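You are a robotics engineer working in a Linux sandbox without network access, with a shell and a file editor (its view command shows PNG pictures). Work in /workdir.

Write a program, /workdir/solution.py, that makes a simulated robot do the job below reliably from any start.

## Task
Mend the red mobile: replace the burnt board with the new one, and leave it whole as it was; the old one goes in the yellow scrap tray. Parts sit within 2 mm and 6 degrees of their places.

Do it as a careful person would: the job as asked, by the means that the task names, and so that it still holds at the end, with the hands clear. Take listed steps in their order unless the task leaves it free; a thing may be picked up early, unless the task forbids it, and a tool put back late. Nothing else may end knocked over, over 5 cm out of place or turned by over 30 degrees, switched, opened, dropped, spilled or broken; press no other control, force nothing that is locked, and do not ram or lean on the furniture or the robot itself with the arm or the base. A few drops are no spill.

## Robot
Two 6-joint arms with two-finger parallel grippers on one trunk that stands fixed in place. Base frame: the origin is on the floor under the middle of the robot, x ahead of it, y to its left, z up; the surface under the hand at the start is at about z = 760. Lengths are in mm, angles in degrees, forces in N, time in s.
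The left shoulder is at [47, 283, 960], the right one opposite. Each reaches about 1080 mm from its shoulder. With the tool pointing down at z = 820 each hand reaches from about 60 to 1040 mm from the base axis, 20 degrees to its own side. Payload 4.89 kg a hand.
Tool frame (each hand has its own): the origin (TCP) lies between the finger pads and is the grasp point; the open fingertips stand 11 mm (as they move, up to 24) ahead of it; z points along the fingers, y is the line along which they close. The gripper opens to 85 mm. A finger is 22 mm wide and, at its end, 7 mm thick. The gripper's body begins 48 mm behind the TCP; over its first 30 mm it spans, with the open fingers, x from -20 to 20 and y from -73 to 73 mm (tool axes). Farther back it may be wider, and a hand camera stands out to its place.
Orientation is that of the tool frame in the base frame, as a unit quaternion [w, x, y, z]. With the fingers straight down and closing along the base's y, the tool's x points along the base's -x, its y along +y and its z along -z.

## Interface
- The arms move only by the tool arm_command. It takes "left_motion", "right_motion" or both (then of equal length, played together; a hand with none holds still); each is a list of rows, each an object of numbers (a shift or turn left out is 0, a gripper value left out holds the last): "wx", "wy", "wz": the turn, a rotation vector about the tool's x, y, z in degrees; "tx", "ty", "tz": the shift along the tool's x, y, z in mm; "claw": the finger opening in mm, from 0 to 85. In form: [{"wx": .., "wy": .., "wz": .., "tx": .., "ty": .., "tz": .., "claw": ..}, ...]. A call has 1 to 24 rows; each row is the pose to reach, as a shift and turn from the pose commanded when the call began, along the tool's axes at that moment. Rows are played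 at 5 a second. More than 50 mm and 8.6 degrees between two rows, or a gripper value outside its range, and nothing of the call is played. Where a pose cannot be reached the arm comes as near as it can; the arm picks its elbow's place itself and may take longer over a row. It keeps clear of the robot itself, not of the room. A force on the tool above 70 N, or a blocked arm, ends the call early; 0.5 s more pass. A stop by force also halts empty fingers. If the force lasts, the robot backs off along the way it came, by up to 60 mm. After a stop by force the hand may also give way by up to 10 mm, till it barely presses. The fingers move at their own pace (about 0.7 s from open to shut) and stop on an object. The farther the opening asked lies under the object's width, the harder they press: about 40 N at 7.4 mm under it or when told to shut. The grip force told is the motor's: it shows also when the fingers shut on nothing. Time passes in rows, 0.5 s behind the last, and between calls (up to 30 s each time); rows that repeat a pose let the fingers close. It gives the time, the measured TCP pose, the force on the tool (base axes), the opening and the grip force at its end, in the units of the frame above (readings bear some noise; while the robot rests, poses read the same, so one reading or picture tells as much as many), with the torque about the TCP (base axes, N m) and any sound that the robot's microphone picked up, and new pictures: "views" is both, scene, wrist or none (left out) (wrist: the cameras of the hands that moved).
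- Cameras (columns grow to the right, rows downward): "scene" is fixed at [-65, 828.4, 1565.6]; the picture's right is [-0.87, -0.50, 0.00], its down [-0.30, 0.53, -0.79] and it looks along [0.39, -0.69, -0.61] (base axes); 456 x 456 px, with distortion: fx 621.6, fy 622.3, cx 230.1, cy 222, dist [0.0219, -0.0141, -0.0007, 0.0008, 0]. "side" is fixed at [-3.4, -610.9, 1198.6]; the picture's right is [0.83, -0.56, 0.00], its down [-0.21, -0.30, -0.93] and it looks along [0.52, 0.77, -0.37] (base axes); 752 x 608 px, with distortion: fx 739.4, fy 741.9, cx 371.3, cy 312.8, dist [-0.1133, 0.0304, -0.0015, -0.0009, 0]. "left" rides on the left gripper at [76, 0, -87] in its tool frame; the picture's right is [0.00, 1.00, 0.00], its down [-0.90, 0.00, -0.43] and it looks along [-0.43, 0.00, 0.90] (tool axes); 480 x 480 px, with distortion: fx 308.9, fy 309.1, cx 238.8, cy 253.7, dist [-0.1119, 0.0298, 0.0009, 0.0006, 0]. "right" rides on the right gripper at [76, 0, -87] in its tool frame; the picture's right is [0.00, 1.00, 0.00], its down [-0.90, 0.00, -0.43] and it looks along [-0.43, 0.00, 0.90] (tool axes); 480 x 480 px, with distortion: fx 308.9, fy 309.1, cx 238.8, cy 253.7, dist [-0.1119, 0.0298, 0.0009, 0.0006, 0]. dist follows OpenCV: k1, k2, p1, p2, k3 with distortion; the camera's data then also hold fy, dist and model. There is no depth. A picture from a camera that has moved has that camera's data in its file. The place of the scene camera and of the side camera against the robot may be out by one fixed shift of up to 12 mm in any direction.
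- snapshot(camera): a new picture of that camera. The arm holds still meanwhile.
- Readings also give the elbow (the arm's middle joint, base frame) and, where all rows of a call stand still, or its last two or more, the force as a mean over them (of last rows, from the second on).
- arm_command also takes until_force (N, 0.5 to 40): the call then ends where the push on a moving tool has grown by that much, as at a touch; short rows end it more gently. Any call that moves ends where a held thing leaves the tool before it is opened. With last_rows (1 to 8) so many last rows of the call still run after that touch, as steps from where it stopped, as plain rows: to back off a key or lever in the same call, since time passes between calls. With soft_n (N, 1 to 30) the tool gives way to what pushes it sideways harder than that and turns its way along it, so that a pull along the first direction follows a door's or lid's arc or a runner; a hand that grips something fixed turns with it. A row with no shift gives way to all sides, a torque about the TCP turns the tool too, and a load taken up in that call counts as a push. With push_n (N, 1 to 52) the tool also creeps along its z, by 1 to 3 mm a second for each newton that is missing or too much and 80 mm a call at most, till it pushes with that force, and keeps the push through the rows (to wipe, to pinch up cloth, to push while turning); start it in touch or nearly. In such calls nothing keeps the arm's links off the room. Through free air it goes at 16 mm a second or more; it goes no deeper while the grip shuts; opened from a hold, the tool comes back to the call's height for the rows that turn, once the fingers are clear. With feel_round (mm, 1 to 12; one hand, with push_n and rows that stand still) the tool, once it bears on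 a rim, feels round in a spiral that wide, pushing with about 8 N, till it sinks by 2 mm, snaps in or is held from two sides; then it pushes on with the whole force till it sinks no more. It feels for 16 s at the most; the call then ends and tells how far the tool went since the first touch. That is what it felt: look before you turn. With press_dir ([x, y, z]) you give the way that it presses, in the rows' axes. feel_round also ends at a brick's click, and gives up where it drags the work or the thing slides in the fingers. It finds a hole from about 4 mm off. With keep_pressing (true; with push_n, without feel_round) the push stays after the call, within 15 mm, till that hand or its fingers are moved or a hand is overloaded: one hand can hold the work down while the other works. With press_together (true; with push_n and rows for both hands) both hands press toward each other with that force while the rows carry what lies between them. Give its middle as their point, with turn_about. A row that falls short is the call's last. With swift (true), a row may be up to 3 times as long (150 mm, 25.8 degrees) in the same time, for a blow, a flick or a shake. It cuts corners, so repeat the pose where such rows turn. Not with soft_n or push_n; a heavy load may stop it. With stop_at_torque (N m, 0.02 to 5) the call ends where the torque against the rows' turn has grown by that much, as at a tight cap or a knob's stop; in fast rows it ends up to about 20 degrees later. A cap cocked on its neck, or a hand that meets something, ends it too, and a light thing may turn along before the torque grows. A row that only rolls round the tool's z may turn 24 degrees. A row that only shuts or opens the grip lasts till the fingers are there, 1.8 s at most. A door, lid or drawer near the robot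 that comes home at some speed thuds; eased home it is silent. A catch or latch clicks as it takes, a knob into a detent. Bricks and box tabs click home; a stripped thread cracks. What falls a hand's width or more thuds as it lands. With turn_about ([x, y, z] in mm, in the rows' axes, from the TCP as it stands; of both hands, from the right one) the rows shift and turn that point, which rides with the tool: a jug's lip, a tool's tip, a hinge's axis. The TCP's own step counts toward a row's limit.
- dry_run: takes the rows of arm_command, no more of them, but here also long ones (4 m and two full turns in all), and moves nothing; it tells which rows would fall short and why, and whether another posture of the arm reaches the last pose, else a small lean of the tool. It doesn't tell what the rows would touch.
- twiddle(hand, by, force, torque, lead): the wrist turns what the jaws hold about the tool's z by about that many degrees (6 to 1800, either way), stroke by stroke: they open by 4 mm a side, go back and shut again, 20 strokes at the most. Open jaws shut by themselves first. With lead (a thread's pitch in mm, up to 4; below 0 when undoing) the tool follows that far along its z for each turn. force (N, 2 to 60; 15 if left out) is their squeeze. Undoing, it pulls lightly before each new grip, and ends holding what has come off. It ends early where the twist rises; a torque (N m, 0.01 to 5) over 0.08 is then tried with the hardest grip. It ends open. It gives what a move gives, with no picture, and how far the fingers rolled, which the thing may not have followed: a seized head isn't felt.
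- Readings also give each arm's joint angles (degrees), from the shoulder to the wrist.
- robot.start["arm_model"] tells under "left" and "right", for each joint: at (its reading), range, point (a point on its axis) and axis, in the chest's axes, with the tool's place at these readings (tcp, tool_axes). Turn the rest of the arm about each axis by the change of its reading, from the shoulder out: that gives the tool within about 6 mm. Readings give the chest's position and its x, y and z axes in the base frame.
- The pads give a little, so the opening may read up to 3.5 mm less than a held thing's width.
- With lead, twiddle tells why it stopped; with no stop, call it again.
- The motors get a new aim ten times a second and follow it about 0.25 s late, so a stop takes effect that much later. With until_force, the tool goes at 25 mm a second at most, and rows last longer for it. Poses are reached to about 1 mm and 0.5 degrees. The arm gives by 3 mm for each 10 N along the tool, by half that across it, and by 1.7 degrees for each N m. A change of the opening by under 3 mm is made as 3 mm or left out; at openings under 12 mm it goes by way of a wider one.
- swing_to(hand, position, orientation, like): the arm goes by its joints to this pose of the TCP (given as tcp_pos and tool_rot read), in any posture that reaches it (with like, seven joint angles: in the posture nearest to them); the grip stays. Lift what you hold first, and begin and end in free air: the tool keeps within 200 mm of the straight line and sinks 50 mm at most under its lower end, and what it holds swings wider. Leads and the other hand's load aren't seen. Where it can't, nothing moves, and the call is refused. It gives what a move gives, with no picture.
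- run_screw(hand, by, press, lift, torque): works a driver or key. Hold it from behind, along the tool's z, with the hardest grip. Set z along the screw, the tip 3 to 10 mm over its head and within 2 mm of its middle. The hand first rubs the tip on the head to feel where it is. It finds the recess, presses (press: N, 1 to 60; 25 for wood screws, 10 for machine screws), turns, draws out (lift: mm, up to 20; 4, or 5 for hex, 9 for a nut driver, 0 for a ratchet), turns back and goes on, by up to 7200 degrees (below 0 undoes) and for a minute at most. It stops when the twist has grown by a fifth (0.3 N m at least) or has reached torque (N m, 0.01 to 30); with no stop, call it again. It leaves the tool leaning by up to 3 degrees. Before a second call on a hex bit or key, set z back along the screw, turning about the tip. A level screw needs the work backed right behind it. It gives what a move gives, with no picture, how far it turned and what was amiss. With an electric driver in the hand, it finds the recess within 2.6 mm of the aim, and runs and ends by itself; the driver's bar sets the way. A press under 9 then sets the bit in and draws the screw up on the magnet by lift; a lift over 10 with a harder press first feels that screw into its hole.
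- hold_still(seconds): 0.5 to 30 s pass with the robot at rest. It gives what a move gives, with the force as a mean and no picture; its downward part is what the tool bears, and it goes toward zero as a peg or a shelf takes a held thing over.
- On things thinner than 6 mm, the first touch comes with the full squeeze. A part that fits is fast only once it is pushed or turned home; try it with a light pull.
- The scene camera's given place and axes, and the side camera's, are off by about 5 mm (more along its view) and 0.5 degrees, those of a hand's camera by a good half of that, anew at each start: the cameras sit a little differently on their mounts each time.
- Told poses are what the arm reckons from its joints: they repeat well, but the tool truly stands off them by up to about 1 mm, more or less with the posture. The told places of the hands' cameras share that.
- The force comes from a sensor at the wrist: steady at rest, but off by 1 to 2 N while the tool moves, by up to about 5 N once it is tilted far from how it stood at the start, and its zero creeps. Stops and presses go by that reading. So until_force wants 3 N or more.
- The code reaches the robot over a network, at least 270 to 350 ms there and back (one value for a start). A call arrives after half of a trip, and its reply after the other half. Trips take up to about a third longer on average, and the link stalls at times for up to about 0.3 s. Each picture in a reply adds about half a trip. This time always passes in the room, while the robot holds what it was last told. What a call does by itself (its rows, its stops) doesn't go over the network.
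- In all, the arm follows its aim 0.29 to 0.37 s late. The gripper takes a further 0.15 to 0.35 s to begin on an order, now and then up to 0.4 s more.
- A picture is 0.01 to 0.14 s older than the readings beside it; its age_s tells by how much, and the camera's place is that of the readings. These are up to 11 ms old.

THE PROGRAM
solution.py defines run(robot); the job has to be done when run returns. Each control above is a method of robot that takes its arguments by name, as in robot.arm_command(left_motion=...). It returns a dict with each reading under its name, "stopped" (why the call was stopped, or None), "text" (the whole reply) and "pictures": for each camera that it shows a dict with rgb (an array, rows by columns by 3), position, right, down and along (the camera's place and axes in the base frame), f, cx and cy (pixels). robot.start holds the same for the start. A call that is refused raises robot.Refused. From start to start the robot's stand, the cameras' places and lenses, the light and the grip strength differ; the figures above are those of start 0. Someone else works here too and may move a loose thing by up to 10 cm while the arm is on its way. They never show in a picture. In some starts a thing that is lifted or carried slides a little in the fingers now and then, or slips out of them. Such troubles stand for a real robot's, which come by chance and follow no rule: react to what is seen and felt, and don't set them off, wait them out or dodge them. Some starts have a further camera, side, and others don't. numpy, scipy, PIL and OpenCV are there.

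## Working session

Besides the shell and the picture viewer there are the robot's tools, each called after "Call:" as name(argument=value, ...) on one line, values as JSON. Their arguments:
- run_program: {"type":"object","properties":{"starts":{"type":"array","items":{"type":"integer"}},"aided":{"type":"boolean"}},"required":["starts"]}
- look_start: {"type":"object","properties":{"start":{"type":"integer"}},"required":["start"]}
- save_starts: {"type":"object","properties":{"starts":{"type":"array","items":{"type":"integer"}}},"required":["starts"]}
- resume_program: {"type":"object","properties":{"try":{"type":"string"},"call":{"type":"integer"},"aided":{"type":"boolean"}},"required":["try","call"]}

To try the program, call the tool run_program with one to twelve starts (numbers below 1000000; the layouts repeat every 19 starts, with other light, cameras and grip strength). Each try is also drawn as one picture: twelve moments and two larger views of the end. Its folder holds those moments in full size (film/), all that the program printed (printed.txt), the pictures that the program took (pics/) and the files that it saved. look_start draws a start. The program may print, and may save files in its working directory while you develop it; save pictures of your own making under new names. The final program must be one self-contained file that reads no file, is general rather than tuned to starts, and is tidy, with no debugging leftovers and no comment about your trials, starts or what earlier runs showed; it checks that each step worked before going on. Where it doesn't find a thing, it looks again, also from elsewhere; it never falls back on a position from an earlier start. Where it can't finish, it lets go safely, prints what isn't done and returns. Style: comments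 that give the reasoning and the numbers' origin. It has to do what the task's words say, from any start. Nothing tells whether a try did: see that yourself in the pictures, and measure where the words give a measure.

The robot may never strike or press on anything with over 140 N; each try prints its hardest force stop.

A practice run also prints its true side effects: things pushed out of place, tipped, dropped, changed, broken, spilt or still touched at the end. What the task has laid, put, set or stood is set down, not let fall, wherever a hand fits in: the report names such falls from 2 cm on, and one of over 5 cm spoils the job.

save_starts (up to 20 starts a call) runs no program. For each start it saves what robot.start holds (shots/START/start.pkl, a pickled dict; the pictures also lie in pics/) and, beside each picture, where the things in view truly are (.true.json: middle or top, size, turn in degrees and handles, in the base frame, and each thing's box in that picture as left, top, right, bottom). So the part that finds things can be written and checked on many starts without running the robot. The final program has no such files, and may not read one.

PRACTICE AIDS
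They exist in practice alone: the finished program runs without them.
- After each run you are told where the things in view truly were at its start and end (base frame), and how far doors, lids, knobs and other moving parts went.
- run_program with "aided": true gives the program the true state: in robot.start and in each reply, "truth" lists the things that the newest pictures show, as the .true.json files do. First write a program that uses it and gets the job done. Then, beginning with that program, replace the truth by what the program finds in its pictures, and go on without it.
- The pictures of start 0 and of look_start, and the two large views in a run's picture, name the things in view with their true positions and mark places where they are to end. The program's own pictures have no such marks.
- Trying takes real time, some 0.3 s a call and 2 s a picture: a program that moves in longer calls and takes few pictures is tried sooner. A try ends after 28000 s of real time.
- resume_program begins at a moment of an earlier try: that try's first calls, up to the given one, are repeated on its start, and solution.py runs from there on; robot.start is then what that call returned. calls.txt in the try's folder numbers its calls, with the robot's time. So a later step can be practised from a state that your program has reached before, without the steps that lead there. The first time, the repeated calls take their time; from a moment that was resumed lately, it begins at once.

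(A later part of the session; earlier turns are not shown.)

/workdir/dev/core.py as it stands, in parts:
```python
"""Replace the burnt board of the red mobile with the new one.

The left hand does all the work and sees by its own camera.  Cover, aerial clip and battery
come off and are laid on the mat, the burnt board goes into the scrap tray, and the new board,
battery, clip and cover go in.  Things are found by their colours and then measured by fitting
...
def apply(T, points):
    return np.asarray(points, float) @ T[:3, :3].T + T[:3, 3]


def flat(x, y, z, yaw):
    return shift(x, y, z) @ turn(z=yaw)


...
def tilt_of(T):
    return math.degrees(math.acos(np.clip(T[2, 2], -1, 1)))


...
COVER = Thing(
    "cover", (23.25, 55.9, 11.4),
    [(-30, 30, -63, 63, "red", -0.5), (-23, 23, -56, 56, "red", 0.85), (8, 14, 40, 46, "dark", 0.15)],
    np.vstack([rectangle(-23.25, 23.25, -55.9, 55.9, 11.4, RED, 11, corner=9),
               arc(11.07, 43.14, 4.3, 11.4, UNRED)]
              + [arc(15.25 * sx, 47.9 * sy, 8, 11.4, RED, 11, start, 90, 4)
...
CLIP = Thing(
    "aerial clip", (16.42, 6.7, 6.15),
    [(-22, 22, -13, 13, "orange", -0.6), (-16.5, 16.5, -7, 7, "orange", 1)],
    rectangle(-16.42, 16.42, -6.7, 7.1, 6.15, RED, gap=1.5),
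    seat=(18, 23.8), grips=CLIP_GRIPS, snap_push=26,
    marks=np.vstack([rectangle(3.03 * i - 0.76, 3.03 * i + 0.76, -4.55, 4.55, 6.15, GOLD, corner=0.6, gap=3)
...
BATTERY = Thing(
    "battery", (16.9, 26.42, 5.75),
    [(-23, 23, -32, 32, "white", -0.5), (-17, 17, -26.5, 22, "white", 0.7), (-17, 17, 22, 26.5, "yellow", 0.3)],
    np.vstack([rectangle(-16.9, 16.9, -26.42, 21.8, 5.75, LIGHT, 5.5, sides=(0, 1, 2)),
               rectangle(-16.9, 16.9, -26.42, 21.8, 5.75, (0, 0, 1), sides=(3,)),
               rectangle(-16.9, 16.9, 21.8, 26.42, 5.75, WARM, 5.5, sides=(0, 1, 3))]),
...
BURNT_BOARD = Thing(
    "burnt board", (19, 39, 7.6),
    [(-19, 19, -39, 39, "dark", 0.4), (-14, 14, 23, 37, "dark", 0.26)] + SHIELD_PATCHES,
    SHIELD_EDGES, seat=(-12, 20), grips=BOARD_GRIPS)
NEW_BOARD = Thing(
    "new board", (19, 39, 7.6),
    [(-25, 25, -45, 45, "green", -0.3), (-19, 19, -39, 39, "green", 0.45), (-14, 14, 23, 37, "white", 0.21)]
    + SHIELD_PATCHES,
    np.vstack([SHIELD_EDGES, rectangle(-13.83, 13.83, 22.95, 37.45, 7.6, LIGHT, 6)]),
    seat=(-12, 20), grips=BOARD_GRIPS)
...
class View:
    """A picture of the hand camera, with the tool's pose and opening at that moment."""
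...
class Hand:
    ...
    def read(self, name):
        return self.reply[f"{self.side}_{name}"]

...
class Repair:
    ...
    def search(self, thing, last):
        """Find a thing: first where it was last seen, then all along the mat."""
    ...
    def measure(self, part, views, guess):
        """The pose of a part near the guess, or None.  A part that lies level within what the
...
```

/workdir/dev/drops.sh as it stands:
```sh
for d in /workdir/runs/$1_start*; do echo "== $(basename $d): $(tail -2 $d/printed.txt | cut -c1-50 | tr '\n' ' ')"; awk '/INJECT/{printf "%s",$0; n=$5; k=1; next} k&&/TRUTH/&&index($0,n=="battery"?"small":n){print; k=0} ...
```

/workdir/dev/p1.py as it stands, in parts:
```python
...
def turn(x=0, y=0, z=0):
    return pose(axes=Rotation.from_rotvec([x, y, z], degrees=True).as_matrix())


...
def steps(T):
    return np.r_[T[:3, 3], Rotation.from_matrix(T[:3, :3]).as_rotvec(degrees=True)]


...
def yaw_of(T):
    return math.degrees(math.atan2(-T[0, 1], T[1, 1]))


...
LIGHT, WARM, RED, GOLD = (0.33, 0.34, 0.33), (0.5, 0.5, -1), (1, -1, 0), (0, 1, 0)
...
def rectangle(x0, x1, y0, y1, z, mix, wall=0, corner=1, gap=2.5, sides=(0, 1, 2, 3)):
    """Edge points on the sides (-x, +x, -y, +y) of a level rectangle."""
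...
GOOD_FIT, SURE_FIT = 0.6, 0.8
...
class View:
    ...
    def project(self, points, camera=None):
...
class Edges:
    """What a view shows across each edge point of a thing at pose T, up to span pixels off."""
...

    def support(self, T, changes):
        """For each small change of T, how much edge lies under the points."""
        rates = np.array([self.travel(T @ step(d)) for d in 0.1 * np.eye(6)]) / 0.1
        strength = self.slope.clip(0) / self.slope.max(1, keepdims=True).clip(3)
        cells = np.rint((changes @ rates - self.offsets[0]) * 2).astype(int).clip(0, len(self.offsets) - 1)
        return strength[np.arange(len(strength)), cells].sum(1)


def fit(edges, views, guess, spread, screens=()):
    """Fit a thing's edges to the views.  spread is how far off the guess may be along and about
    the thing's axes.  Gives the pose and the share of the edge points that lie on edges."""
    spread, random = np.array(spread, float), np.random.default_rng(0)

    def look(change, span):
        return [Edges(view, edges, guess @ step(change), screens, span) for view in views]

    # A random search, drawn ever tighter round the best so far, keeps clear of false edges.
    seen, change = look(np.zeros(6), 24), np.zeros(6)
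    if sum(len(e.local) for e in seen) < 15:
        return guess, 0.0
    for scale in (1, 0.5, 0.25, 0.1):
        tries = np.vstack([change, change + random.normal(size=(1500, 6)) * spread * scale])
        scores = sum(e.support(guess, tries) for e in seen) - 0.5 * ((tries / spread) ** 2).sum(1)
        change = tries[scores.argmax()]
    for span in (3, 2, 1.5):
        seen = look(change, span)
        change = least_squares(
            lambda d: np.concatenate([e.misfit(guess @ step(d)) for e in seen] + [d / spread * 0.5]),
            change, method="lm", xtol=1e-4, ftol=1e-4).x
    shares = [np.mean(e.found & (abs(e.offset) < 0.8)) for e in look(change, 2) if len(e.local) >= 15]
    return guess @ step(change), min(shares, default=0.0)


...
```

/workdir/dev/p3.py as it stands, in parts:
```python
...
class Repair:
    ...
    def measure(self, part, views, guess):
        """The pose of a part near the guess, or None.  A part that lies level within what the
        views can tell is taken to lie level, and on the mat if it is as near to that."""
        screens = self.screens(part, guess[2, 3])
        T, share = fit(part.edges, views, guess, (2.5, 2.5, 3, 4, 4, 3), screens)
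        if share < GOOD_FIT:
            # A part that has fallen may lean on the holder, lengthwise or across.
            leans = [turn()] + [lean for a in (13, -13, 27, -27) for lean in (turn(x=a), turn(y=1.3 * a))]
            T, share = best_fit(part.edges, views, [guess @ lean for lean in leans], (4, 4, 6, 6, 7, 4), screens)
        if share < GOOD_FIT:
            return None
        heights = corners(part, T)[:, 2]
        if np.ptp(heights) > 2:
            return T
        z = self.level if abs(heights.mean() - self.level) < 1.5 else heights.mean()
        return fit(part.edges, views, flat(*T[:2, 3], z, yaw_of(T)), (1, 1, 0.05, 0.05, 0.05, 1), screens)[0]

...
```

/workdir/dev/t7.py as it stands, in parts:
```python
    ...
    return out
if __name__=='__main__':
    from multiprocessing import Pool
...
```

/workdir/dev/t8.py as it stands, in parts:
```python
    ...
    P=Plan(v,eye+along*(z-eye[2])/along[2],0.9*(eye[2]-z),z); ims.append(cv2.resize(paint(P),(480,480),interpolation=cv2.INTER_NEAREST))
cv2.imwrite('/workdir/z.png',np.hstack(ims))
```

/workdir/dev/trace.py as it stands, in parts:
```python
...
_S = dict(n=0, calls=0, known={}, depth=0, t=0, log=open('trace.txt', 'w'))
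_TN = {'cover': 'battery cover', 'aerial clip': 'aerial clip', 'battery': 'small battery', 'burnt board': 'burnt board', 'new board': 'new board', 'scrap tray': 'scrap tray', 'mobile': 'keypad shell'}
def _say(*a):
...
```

```bash
cd /workdir/dev; cat > bm.py <<'EOF'
import sys,re,glob,pickle,importlib,time
from core import *
import core
np.set_printoptions(suppress=True,precision=1,linewidth=170)
PARTS={p.name:p for p in (COVER,CLIP,BATTERY,BURNT_BOARD,NEW_BOARD)}
TN={COVER:'battery cover',CLIP:'aerial clip',BATTERY:'small battery',BURNT_BOARD:'burnt board',NEW_BOARD:'new board'}
def load(d,n):
    k=pickle.load(open(f'{d}/v{n:03d}.pkl','rb')); v=View(k['pic'],k['tool'],k['opening'],k['mount'],k['gain']); v.k=k; return v
def cases(pats):
    out=[]
    for pat in pats:
      for d in sorted(glob.glob('/workdir/runs/'+pat)):
        last=None
        for l in open(d+'/trace.txt'):
            m=re.search(r'< measure \((.*) \(v(\d+) v(\d+)\) \[(\S+) (\S+) (\S+) y(\S+) t(\S+)\]\) = (.*)',l)
            if m and float(m[8])<1.5:
                out.append((d,m[1],int(m[2]),int(m[3]),tuple(map(float,m.groups()[3:7])),m[9]))
    return out
def repair(v):
    R=Repair.__new__(Repair); R.level=v.k['level']; R.phone=v.k['phone']; R.inside=[]; R.lying={}; R.held=None; R.mount=v.k['mount']; R.gain=v.k['gain']; return R
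def err(part,T,v):
    t=v.k['known'][TN[part]]
    c=apply(T,(0,0,part.size[2]/2))
    return norm(c-np.array(t['centre'])+(0.4,0,0.4)), tilt_of(T), t['tilt'], t
EOF
cat > bm1.py <<'EOF'
from bm import *
from multiprocessing import Pool
def one(c):
    d,name,a,b,g,res=c; part=PARTS[name]; vs=[load(d,a),load(d,b)]; R=repair(vs[1])
    shares=[]
    f0=core.fit
    def f(*a,**k):
        r=f0(*a,**k); shares.append(r[1]); return r
    core.fit=f
    t0=time.time(); T=R.measure(part,vs,flat(*g)); core.fit=f0
    t=vs[1].k['known'][TN[part]]
    off=norm(np.array(t['centre'][:2])-g[:2]); dz=t['centre'][2]-part.size[2]/2-g[2]
    e=err(part,T,vs[1])[:2] if T is not None else (-1,-1)
    return (d.split('/')[-1],name,a,round(off),round(dz),t['tilt'],round(e[0],1),round(e[1]),round(max(shares),2),len(shares),round(time.time()-t0,1))
if __name__=='__main__':
    cs=cases(['029*','030*'])
    with Pool() as p: rs=p.map(one,cs)
    pickle.dump(rs,open(sys.argv[1],'wb'))
    ok=[r for r in rs if 0<=r[6]<2.5]; bad=[r for r in rs if r[6]>=2.5]; none=[r for r in rs if r[6]<0]
    print(len(rs),'ok',len(ok),'bad',len(bad),'none',len(none),'time',np.mean([r[-1] for r in rs]))
    for n in PARTS: print(n,'ok shares',np.percentile([r[8] for r in ok if r[1]==n],[0,5,25,50])*100)
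    print('BAD'); [print(r) for r in bad]
    print('NONE near'); [print(r) for r in none if r[3]<12]
EOF
nproc; OMP_NUM_THREADS=1 OPENBLAS_NUM_THREADS=1 timeout 560 python3 bm1.py b0.pkl
```

```text
2
245 ok 172 bad 26 none 47 time 0.25306122448979596
cover ok shares [80.  80.5 88.  92. ]
aerial clip ok shares [64.  74.8 90.  97. ]
battery ok shares [ 93.   93.7  99.  100. ]
burnt board ok shares [ 84.   99.7 100.  100. ]
new board ok shares [ 66.   82.2  97.8 100. ]
BAD
('029_start113', 'burnt board', 75, 7, 0, 1, np.float64(6.5), 2, np.float64(0.75), 1, 0.0)
('029_start113', 'battery', 118, 6, -7, 21, np.float64(4.8), 20, np.float64(0.75), 10, 0.6)
('029_start113', 'aerial clip', 145, 9, -12, 10, np.float64(3.0), 0, np.float64(0.81), 4, 0.3)
('029_start113', 'aerial clip', 152, 8, -13, 9, np.float64(7.7), 6, np.float64(0.66), 1, 0.0)
('029_start114', 'aerial clip', 24, 1, -12, 0, np.float64(7.7), 6, np.float64(0.72), 1, 0.0)
('029_start115', 'aerial clip', 24, 0, -14, 17, np.float64(13.2), 0, np.float64(0.67), 2, 0.1)
('030_start121', 'aerial clip', 25, 2, -23, 8, np.float64(15.2), 10, np.float64(0.62), 1, 0.1)
('030_start122', 'aerial clip', 36, 7, -15, 22, np.float64(6.9), 12, np.float64(0.67), 1, 0.1)
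('030_start122', 'aerial clip', 131, 4, -28, 31, np.float64(7.6), 28, np.float64(0.83), 2, 0.1)
('030_start123', 'aerial clip', 40, 2, -2, 122, np.float64(2.9), 0, np.float64(0.84), 2, 0.1)
('030_start123', 'aerial clip', 43, 1, -2, 122, np.float64(3.4), 0, np.float64(0.79), 2, 0.1)
('030_start123', 'aerial clip', 46, 2, -2, 122, np.float64(2.8), 0, np.float64(0.78), 2, 0.1)
('030_start123', 'aerial clip', 50, 1, -2, 122, np.float64(3.2), 0, np.float64(0.83), 2, 0.2)
('030_start123', 'aerial clip', 53, 2, -2, 122, np.float64(3.3), 0, np.float64(0.81), 2, 0.1)
('030_start123', 'aerial clip', 56, 2, -2, 122, np.float64(2.9), 0, np.float64(0.81), 2, 0.2)
('030_start123', 'aerial clip', 59, 1, -2, 122, np.float64(3.1), 0, np.float64(0.83), 2, 0.1)
('030_start123', 'aerial clip', 72, 1, -2, 122, np.float64(2.9), 0, np.float64(0.78), 2, 0.1)
('030_start123', 'aerial clip', 76, 1, -2, 122, np.float64(2.8), 0, np.float64(0.83), 2, 0.2)
('030_start123', 'aerial clip', 79, 2, -2, 123, np.float64(3.5), 0, np.float64(0.84), 2, 0.1)
('030_start123', 'aerial clip', 82, 2, -2, 123, np.float64(2.8), 0, np.float64(0.84), 2, 0.1)
('030_start126', 'aerial clip', 28, 3, 0, 180, np.float64(3.5), 0, np.float64(0.9), 2, 0.1)
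('030_start126', 'aerial clip', 30, 3, 0, 180, np.float64(3.5), 0, np.float64(0.9), 2, 0.1)
('030_start127', 'aerial clip', 120, 5, -14, 22, np.float64(8.2), 0, np.float64(0.66), 2, 0.1)
('030_start127', 'aerial clip', 124, 4, -7, 22, np.float64(2.8), 7, np.float64(0.72), 1, 0.1)
('030_start128', 'battery', 51, 3, 3, 26, np.float64(2.7), 16, np.float64(0.65), 1, 0.1)
('030_start128', 'aerial clip', 113, 7, -15, 23, np.float64(3.2), 10, np.float64(0.66), 1, 0.1)
NONE near
('029_start114', 'new board', 65, 3, -32, 6, -1, -1, np.float64(0.43), 10, 0.7)
('029_start114', 'battery', 84, 5, -30, 24, -1, -1, np.float64(0.47), 10, 0.7)
('029_start116', 'aerial clip', 24, 5, -12, 71, -1, -1, np.float64(0.48), 10, 0.6)
('029_start116', 'aerial clip', 32, 3, 1, 71, -1, -1, np.float64(0.5), 10, 0.5)
('029_start116', 'aerial clip', 40, 3, 1, 71, -1, -1, np.float64(0.52), 10, 0.6)
('029_start116', 'aerial clip', 45, 4, 1, 71, -1, -1, np.float64(0.5), 10, 0.5)
('029_start116', 'aerial clip', 50, 3, 1, 71, -1, -1, np.float64(0.52), 10, 0.5)
('029_start116', 'aerial clip', 58, 11, 9, 71, -1, -1, np.float64(0.45), 10, 0.5)
('029_start116', 'aerial clip', 60, 11, 10, 71, -1, -1, np.float64(0.41), 10, 0.6)
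('029_start116', 'aerial clip', 63, 11, 10, 72, -1, -1, np.float64(0.4), 10, 0.8)
('029_start116', 'aerial clip', 65, 11, 11, 72, -1, -1, np.float64(0.41), 10, 0.7)
('029_start118', 'battery', 35, 1, -36, 0, -1, -1, np.float64(0.5), 10, 0.8)
('030_start121', 'battery', 95, 1, -37, 0, -1, -1, np.float64(0.51), 10, 0.7)
('030_start126', 'battery', 36, 2, -27, 24, -1, -1, np.float64(0.43), 10, 0.8)
('030_start126', 'battery', 88, 1, -36, 0, -1, -1, np.float64(0.54), 10, 0.7)
('030_start127', 'battery', 47, 3, -26, 23, -1, -1, np.float64(0.5), 10, 1.1)
('030_start127', 'new board', 77, 1, -33, 7, -1, -1, np.float64(0.43), 10, 0.7)
('030_start127', 'battery', 101, 1, -36, 0, -1, -1, np.float64(0.58), 10, 0.6)
```

```bash
cd /workdir/dev; cat > clipv.py <<'EOF'
from bm import *
items=[a.split(':') for a in sys.argv[1:]]
tiles=[]
for r,n in items:
    d='/workdir/runs/'+r.replace('_','_start'); v=load(d,int(n)); t=v.k['known']['aerial clip']
    p=v.project(np.array(t['centre'],float)); x,y=p.astype(int); im=np.pad(np.asarray(v.k['pic']['rgb']),((70,70),(70,70),(0,0)))[y+20:y+120,x+15:x+125]
    im=cv2.resize(im,None,fx=3,fy=3,interpolation=cv2.INTER_CUBIC)[...,::-1].copy()
    cv2.putText(im,f"{r}:{n} t{t['tilt']}",(4,14),0,0.5,(0,255,255),1); tiles.append(im)
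while len(tiles)%4: tiles.append(tiles[0]*0)
cv2.imwrite('/workdir/z.png',np.vstack([np.hstack(tiles[i:i+4]) for i in range(0,len(tiles),4)]))
EOF
python3 clipv.py 030_126:28 030_123:40 029_116:32 030_124:30 030_122:36 030_121:25 030_121:112 030_128:113
```

```text
(no output)
```

View /workdir/z.png

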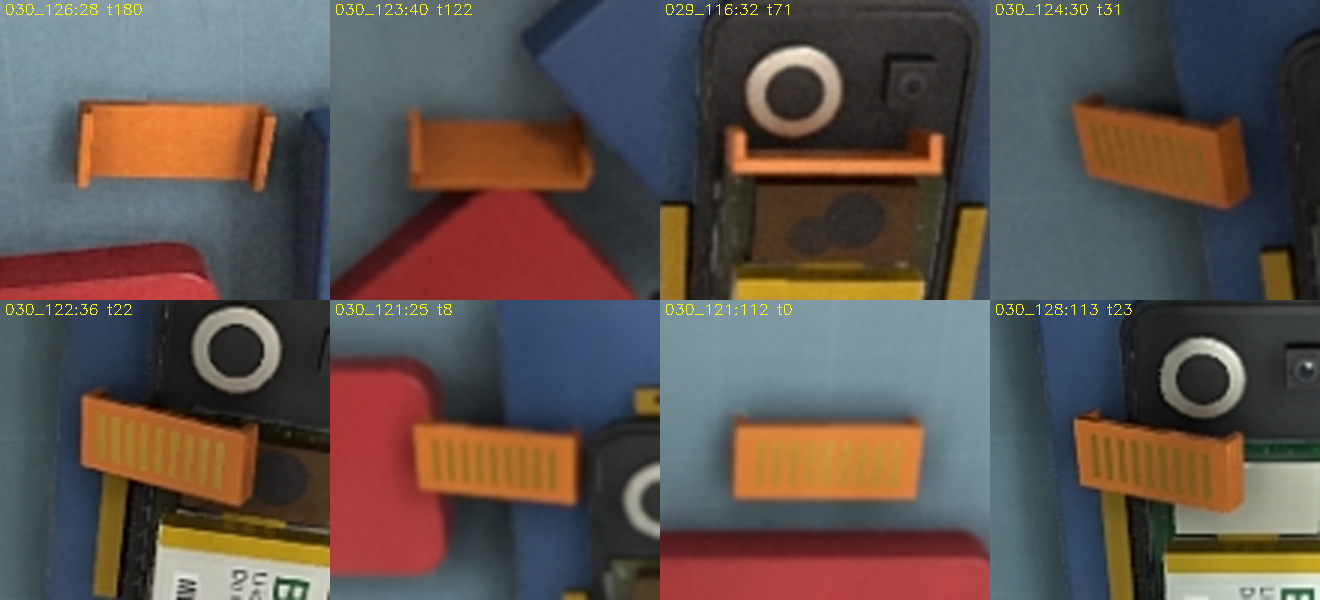

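```bash
cd /workdir/dev; python3 - <<'EOF'
p3=open('p3.py').read()
old=p3[p3.index("        if share < GOOD_FIT:\n            # A part that has fallen may lean"):p3.index("        if share < GOOD_FIT:\n            return None")]
new='''        if share < SURE_FIT + EXTRA:
            # A part that has fallen lies anywhere between the mat and the mobile's top, and it
            # may lean lengthwise or across.  Of so many fits, one has to be clearly better.
            leans = [turn()] + [lean for a in (13, -13, 27, -27) for lean in (turn(x=a), turn(y=1.3 * a))]
            sight = guess[:3, 3] - (views[0].camera + views[1].camera)[:3, 3] / 2
            other, better = max((fit(part.edges, views, flat(*(guess[:3, 3] + np.r_[RAY, RAY, 1] * sight * (self.level + z - guess[2, 3]) / sight[2]), yaw_of(guess)) @ lean,
                                     (4, 4, 5, 6, 7, 4), screens) for z in (2, 13, 24) for lean in leans),
                                key=lambda found: found[1])
            if better > share + 0.05:
                T, share = other, better
'''
open('p3_try.py','w').write(p3.replace(old,new))
EOF
sed -i 's/r\[3\]<12\]/r[3]<12 and r[5]<60]/; s/\[print(r) for r in bad\]/[print(*r) for r in bad if r[5]<60]/; s/\[print(r) for r in none/[print(*r) for r in none/' bm1.py
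for v in "0 0.1" "1 0.1"; do set -- $v; (cat p1.py p2.py; echo "RAY, EXTRA = $1, $2"; cat p3_try.py) > core.py; echo "== RAY $1 EXTRA $2"; OMP_NUM_THREADS=1 OPENBLAS_NUM_THREADS=1 timeout 280 python3 bm1.py b$1.pkl; done
```

```text
== RAY 0 EXTRA 0.1
245 ok 190 bad 24 none 31 time 1.1726530612244896
cover ok shares [80.  82.2 88.  92. ]
aerial clip ok shares [ 74.   87.3  91.5 100. ]
battery ok shares [ 78.  93.  98. 100.]
burnt board ok shares [ 98. 100. 100. 100.]
new board ok shares [ 83.   88.4  98.2 100. ]
BAD
029_start113 battery 118 6 -7 21 4.7 20 0.75 28 2.4
029_start114 battery 84 5 -30 24 2.5 24 1.0 28 1.8
030_start122 aerial clip 128 0 1 0 24.9 16 0.67 28 1.8
030_start122 aerial clip 131 4 -28 31 4.8 32 0.84 28 2.3
030_start127 aerial clip 124 4 -7 22 2.7 23 0.98 28 1.3
030_start128 aerial clip 30 2 -15 23 3.3 13 0.95 28 1.5
030_start128 aerial clip 113 7 -15 23 2.5 15 0.79 28 2.1
NONE near
== RAY 1 EXTRA 0.1
245 ok 185 bad 22 none 38 time 1.1714285714285715
cover ok shares [80. 82. 88. 93.]
aerial clip ok shares [ 78.  86.  91. 100.]
battery ok shares [ 84.   94.   98.8 100. ]
burnt board ok shares [ 95.   99.7 100.  100. ]
new board ok shares [ 71.  83.  98. 100.]
BAD
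029_start113 burnt board 78 7 -14 0 5.9 0 0.7 29 1.6
029_start113 battery 118 6 -7 21 4.8 20 0.75 28 2.4
029_start118 battery 35 1 -36 0 11.8 3 0.72 28 1.7
030_start122 aerial clip 128 0 1 0 25.0 16 0.66 28 2.1
030_start122 aerial clip 131 4 -28 31 6.2 29 0.83 28 2.2
030_start126 battery 88 1 -36 0 10.0 2 0.72 28 2.2
030_start127 aerial clip 124 4 -7 22 2.8 22 0.98 28 1.9
030_start128 aerial clip 30 2 -15 23 3.3 13 0.95 28 1.7
NONE near
029_start114 new board 65 3 -32 6 -1 -1 0.54 28 1.7
```

```bash
cd /workdir/dev; grep -n "v128" ../runs/030_start122/trace.txt | cut -c1-170 | head -5; (cat p1.py p2.py; echo "RAY, EXTRA = 0, 0"; cat p3_try.py) > core.py; OMP_NUM_THREADS=1 OPENBLAS_NUM_THREADS=1 timeout 280 python3 bm1.py b2.pkl; python3 clipv.py 030_122:128 030_122:129 030_122:131 030_122:132
```

```text
489:433 691.2             fit n58 (v128 v129) q 0.47 [ 0.3  -0.    0.94 -0.54  0.06  0.06] -> [337.5 54.4 765.4 y-8.6 t0.7]
490:433 691.2             fit n58 (v128 v129) q 0.50 [ 0.3   0.52  0.94  1.55  0.04 -0.13] -> [337.5 54.9 765.4 y-8.8 t1.4]
491:433 691.2             fit n58 (v128 v129) q 0.55 [  0.3    0.79   0.79 -10.05   0.12   0.07] -> [337.5 55.0 765.4 y-8.6 t2.8]
492:433 691.2             fit n58 (v128 v129) q 0.47 [ -0.    -0.     0.99  -0.59 -16.63  -0.08] -> [337.4 54.4 765.4 y-8.6 t0.8]
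493:433 691.2             fit n58 (v128 v129) q 0.52 [ 0.31  0.19  1.   13.39 -0.06 -0.34] -> [337.5 54.8 765.4 y-9.0 t0.3]
245 ok 190 bad 24 none 31 time 0.9763265306122448
cover ok shares [80.  82.2 88.  92. ]
aerial clip ok shares [ 74.   85.   90.3 100. ]
battery ok shares [ 78.  93.  98. 100.]
burnt board ok shares [ 98. 100. 100. 100.]
new board ok shares [ 83.   88.4  98.2 100. ]
BAD
029_start113 battery 118 6 -7 21 4.7 20 0.75 28 2.5
029_start114 battery 84 5 -30 24 2.5 24 1.0 28 2.0
030_start122 aerial clip 128 0 1 0 24.9 16 0.67 28 1.7
030_start122 aerial clip 131 4 -28 31 4.8 32 0.84 28 2.0
030_start127 aerial clip 124 4 -7 22 2.7 23 0.98 28 1.5
030_start128 aerial clip 30 2 -15 23 3.3 13 0.95 28 2.0
030_start128 aerial clip 113 7 -15 23 2.5 15 0.79 28 2.3
NONE near
```

View /workdir/z.png

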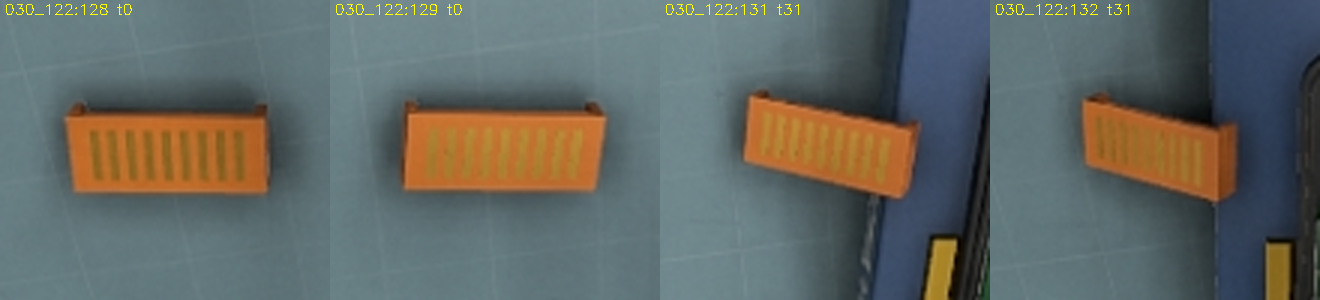

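```bash
cd /workdir/dev; cat > bm2.py <<'EOF'
from bm import *
def clipcases():
    out=[]
    for d in sorted(glob.glob('/workdir/runs/02[46]_*')+glob.glob('/workdir/runs/030_*')):
        seen=set()
        for l in open(d+'/trace.txt'):
            m=re.search(r'fit n58 \(v(\d+) v(\d+)\) q (\S+)',l)
            if m and m[1] not in seen:
                seen.add(m[1]); vs=[load(d,int(m[1])),load(d,int(m[2]))]; t=vs[1].k['known'].get('aerial clip')
                if t and t['tilt']==0:
                    T=flat(t['centre'][0]-0.4,t['centre'][1],t['foot_top_z'][0]-0.4,(t['yaw']+90+90)%180-90)
                    if norm(vs[1].project(T[:3,3])-(240,250))<60: out.append((d[14:],int(m[1]),vs,T))
    return out
if __name__=='__main__':
  rows=[]
  for d,n,vs,T in clipcases():
    F,q=fit(CLIP.edges,vs,T,(2.5,2.5,3,4,4,3))
    rows.append((q,d,n,vs,F,T))
  rows.sort(key=lambda r:r[0]); print(len(rows),np.percentile([r[0] for r in rows],[0,5,25,50])*100)
  for q,d,n,vs,F,T in rows[:8]:
    s=''
    for v in vs:
        e=Edges(v,CLIP.edges,F,[],3); L=e.local
        s+=' |'+' '.join('%5.1f'%np.median(e.offset[m]) for m in (L[:,0]<-16.4,L[:,0]>16.4,L[:,1]<-6.6,L[:,1]>7))
    print('%.2f'%q,d,n,'z%d'%T[2,3],s, 'tilt %.1f'%tilt_of(F))
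EOF
OMP_NUM_THREADS=1 python3 bm2.py
```

```text
72 [ 48.3  89.7 100.  100. ]
0.48 030_start122 128 z765  | -0.0  -0.1   0.9  -0.8 | -0.1  -0.0  -0.2   0.2 tilt 1.1
0.71 026_start2 54 z789  |  0.1   0.0   0.7  -0.8 |  0.0   0.2  -0.2   0.3 tilt 0.5
0.88 026_start13 54 z789  |  0.0   0.0  -0.3   0.4 |  0.0  -0.0   0.4  -0.7 tilt 2.0
0.90 024_start102 49 z765  | -0.1  -0.3  -0.3   0.7 | -0.3  -0.1   0.3  -0.2 tilt 0.5
0.90 026_start13 14 z789  |  0.3   0.1   0.0  -0.1 |  0.0   1.0  -0.0   0.0 tilt 2.2
0.93 024_start110 54 z789  |  0.2   0.1   0.0  -0.0 |  0.0   0.8  -0.0   0.0 tilt 0.5
0.97 024_start105 54 z789  |  0.1  -0.0  -0.2   0.1 |  0.1   0.3   0.0  -0.1 tilt 1.0
0.98 024_start105 49 z765  | -0.0   0.1  -0.2   0.2 | -0.0  -0.0   0.2  -0.2 tilt 1.2
```

```bash
cd /workdir/dev; cat > bm3.py <<'EOF'
from bm2 import *
cs=clipcases()
R=lambda y1,mix,wall=0,sides=(0,1,2,3):rectangle(-16.42,16.42,-6.7,y1,6.15,mix,wall,gap=1.5,sides=sides)
three=R(6.7,RED,sides=(0,1,2))
V=dict(cur=CLIP.edges,three=three,light=np.vstack([three,R(6.75,LIGHT,sides=(3,))]),light7=np.vstack([three,R(6.9,LIGHT,sides=(3,))]),red69=R(6.9,RED),
  gold=np.vstack([three,R(6.75,GOLD,sides=(3,))]),blue=np.vstack([three,R(6.75,(0.2,0.4,0.6),sides=(3,))]))
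for k,E in V.items():
    o=[]
    for d,n,vs,T in cs:
        F,q=fit(E,vs,T,(2.5,2.5,3,4,4,3)); s=steps(inv(T)@F); o.append([q,s[1],s[2],s[3],s[4],T[2,3]>780])
    o=np.array(o); a=o[o[:,5]>0]; b=o[o[:,5]==0]
    print('%-7s'%k,'q',np.sort(o[:,0])[:6]*100,'seat y,z,pitch,roll',a[:,1:5].mean(0),a[:,1:5].std(0),'mat',b[:,1:5].mean(0),b[:,1:5].std(0))
EOF
OMP_NUM_THREADS=1 python3 bm3.py
```

```text
cur     q [48.3 70.7 87.9 89.7 89.7 93.1] seat y,z,pitch,roll [-0.1  0.2 -0.8  0.4] [0.5 0.4 0.9 0.4] mat [-0.2  0.4  0.   0.3] [0.5 0.4 0.8 0.3]
three   q [43.2 78.4 83.8 86.5 94.6 94.6] seat y,z,pitch,roll [-0.1  0.2 -0.1  0.4] [0.5 0.4 0.5 0.4] mat [-0.2  0.4 -0.2  0.4] [0.5 0.4 0.4 0.3]
light   q [53.4 86.2 89.7 89.7 93.1 93.1] seat y,z,pitch,roll [-0.2  0.2 -3.4  0.4] [0.5 0.4 1.3 0.4] mat [-0.3  0.4 -2.7  0.4] [0.5 0.4 1.  0.4]
light7  q [53.4 86.2 89.7 89.7 91.4 93.1] seat y,z,pitch,roll [-0.2  0.2 -2.2  0.4] [0.5 0.4 1.1 0.4] mat [-0.2  0.4 -1.4  0.4] [0.5 0.4 0.9 0.3]
red69   q [55.2 82.8 86.2 89.7 89.7 93.1] seat y,z,pitch,roll [-0.2  0.2 -2.4  0.4] [0.5 0.4 1.  0.4] mat [-0.2  0.4 -1.6  0.4] [0.5 0.4 0.9 0.3]
gold    q [53.4 86.2 89.7 89.7 91.4 91.4] seat y,z,pitch,roll [-0.2  0.2 -3.3  0.4] [0.5 0.4 1.3 0.4] mat [-0.3  0.4 -2.6  0.4] [0.5 0.4 0.9 0.4]
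blue    q [53.4 86.2 89.7 89.7 93.1 93.1] seat y,z,pitch,roll [-0.2  0.2 -3.4  0.4] [0.5 0.4 1.3 0.4] mat [-0.3  0.4 -2.7  0.4] [0.5 0.4 1.  0.4]
```

```bash
cd /workdir/dev; python3 - <<'EOF'
p1=open('p1.py').read()
p1=p1.replace('''    def support(self, T, changes):''','''    def share(self):
        """The share of the points that lie on edges.  The arm's play shifts one picture against
        the next by up to a pixel, which is allowed for."""
        near = self.found & (abs(self.offset) < 1.4)
        drift = np.linalg.lstsq(self.across[near], self.offset[near], rcond=None)[0].clip(-0.7, 0.7)
        return np.mean(self.found & (abs(self.offset - self.across @ drift) < 0.7))

    def support(self, T, changes):''')
p1=p1.replace("shares = [np.mean(e.found & (abs(e.offset) < 0.8)) for e in look(change, 2) if len(e.local) >= 15]","shares = [e.share() for e in look(change, 2) if len(e.local) >= 15]")
open('p1_try.py','w').write(p1)
EOF
(cat p1_try.py p2.py; echo "RAY, EXTRA = 0, 0"; cat p3_try.py) > core.py; OMP_NUM_THREADS=1 python3 bm2.py | head -5;  OMP_NUM_THREADS=1 OPENBLAS_NUM_THREADS=1 timeout 400 python3 bm1.py b3.pkl; python3 - <<'EOF'
import pickle,numpy as np
for f in ('b2','b3'):
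    rs=pickle.load(open(f'/workdir/dev/{f}.pkl','rb'))
    print(f,'none shares',sorted(round(float(r[8]),2) for r in rs if r[6]<0)[-8:],'ok low',sorted(round(float(r[8]),2) for r in rs if 0<=r[6]<2.5)[:10])
EOF
```

```text
72 [ 96.6 100.  100.  100. ]
0.97 024_start110 54 z789  |  0.2   0.1   0.0  -0.0 |  0.0   0.8  -0.0   0.0 tilt 0.5
0.98 024_start106 49 z765  | -0.0  -0.1   0.0  -0.1 | -0.0  -0.0  -0.0   0.1 tilt 1.0
0.98 026_start13 54 z789  |  0.0   0.0  -0.3   0.4 |  0.0  -0.0   0.4  -0.7 tilt 2.0
1.00 024_start100 14 z789  |  0.2   0.1  -0.1  -0.0 |  0.1   0.3   0.1   0.0 tilt 0.8
245 ok 191 bad 25 none 29 time 0.9489795918367345
cover ok shares [85. 86. 89. 93.]
aerial clip ok shares [ 76.   85.1  91.  100. ]
battery ok shares [ 78.  94. 100. 100.]
burnt board ok shares [100. 100. 100. 100.]
new board ok shares [ 97.  98. 100. 100.]
BAD
029_start113 battery 118 6 -7 21 4.7 20 0.69 28 2.4
029_start114 battery 84 5 -30 24 2.5 24 1.0 28 2.2
030_start122 aerial clip 131 4 -28 31 4.8 32 0.91 28 1.9
030_start127 aerial clip 124 4 -7 22 2.7 23 0.98 28 1.5
030_start128 aerial clip 30 2 -15 23 3.2 13 0.93 28 1.9
NONE near
b2 none shares [0.52, 0.52, 0.52, 0.52, 0.53, 0.54, 0.57, 0.59] ok low [0.74, 0.78, 0.8, 0.81, 0.83, 0.83, 0.83, 0.83, 0.84, 0.84]
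b3 none shares [0.51, 0.52, 0.52, 0.52, 0.52, 0.53, 0.54, 0.57] ok low [0.76, 0.78, 0.81, 0.83, 0.85, 0.86, 0.86, 0.86, 0.86, 0.87]
```

```bash
cd /workdir; grep -n "TRUTH keypad" runs/030_start12*/trace.txt | awk -F: '{print $1, $3}' | cut -c9-100 | awk '$2>0'; awk '$1>=40 && $1<=75' runs/030_start122/trace.txt | grep -v "fit n\|locate\|spot" | cut -c1-170 | head -40
```

```text
_start122/trace.txt  45  81.7            TRUTH keypad shell [419.0, -5.0, 787.0] -9.0 0 [782
 40  68.1      INJECT drop cover 0.20 [383.7, -26.7, 826.6] 46.8
 40  68.1    TROUBLE set_down the held thing left the tool
 40  68.1  > let_go ()
 40  68.1    > set_down ([405.0 -8.9 785.4 y0.3 t0.0])
 41  77.5            . {} [402.7, -10.3, 825.9] F [-0.9, 0.3, 0.6] op 36.8 g 0.0 stopped in row 12 (left hand): the held thing left the tool; the comma pop
 41  77.5    TROUBLE set_down stopped in row 12 (left hand): the held thing left the tool; the commanded pose is now the measured one
 42  78.8          . {} [402.8, -10.3, 826.0] F [-0.4, 0.0, 0.6] op 46.8 g 0.1  
 45  81.7            TRUTH small battery [416.0, -24.0, 791.0] -8.0 0 [788.0, 794.0]
 45  81.7            TRUTH keypad shell [419.0, -5.0, 787.0] -9.0 0 [782.0, 791.0]
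 45  81.7            TRUTH aerial clip [422.0, 16.0, 793.0] -9.0 0 [790.0, 796.0]
 45  81.7            TRUTH battery cover [385.0, -7.0, 791.0] 32.0 23 [765.0, 818.0]
 45  81.7            TRUTH burnt board [418.0, -16.0, 790.0] -9.0 0 [786.0, 794.0]
 47  83.8      < measure (cover (v13 v14) [403.0 -10.2 801.5 y9.0 t0.2]) = None
 47  83.8      > search (cover [403.0 -10.2 801.5 y9.0 t0.2])
 49  87.2      < search  = [383.4 -4.5 789.2 y33.0 t0.0]
 53  93.9      < measure (cover (v16 v17) [383.4 -4.5 789.2 y33.0 t0.0]) = [387.3 -6.2 785.5 y32.6 t22.9]
 53  93.9  > lay_aside (cover)
 57  97.9      < measure (cover (v18 v19) [387.3 -6.2 785.5 y32.6 t22.9]) = [387.2 -6.3 785.6 y32.6 t23.1]
 57  97.9    > free_place (cover [293.4 -94.5 765.2 y90.3 t0.0])
 59 100.7    < free_place  = [293.4 -94.5 765.2 y90.3 t0.0]
 59 100.7    > pick (cover)
 59 100.7      > take (cover Grip(y=0, width=47, tips=2.6, endwise=False, upright=False, lean=90))
 61 103.4                TRUTH battery cover [299.0, 9.0, 772.0] 14.0 0 [766.0, 777.0]
 63 105.4          < measure (cover (v21 v22) [387.2 -6.3 785.6 y32.6 t23.1]) = None
 63 105.4          > search (cover [387.2 -6.3 785.6 y32.6 t23.1])
 65 108.9          < search  = [301.4 11.4 773.2 y14.6 t0.0]
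 69 116.0          < measure (cover (v24 v25) [301.4 11.4 773.2 y14.6 t0.0]) = [299.1 10.4 765.3 y14.5 t0.0]
 72 122.9              . {'until_force': 3.0} [299.1, 10.2, 789.4] F [-0.4, -0.2, 0.6] op 56.8 g 0.0  
 74 124.9              . {} [299.0, 10.2, 789.6] F [-0.6, -0.9, 1.0] op 47.2 g 32.9  
```

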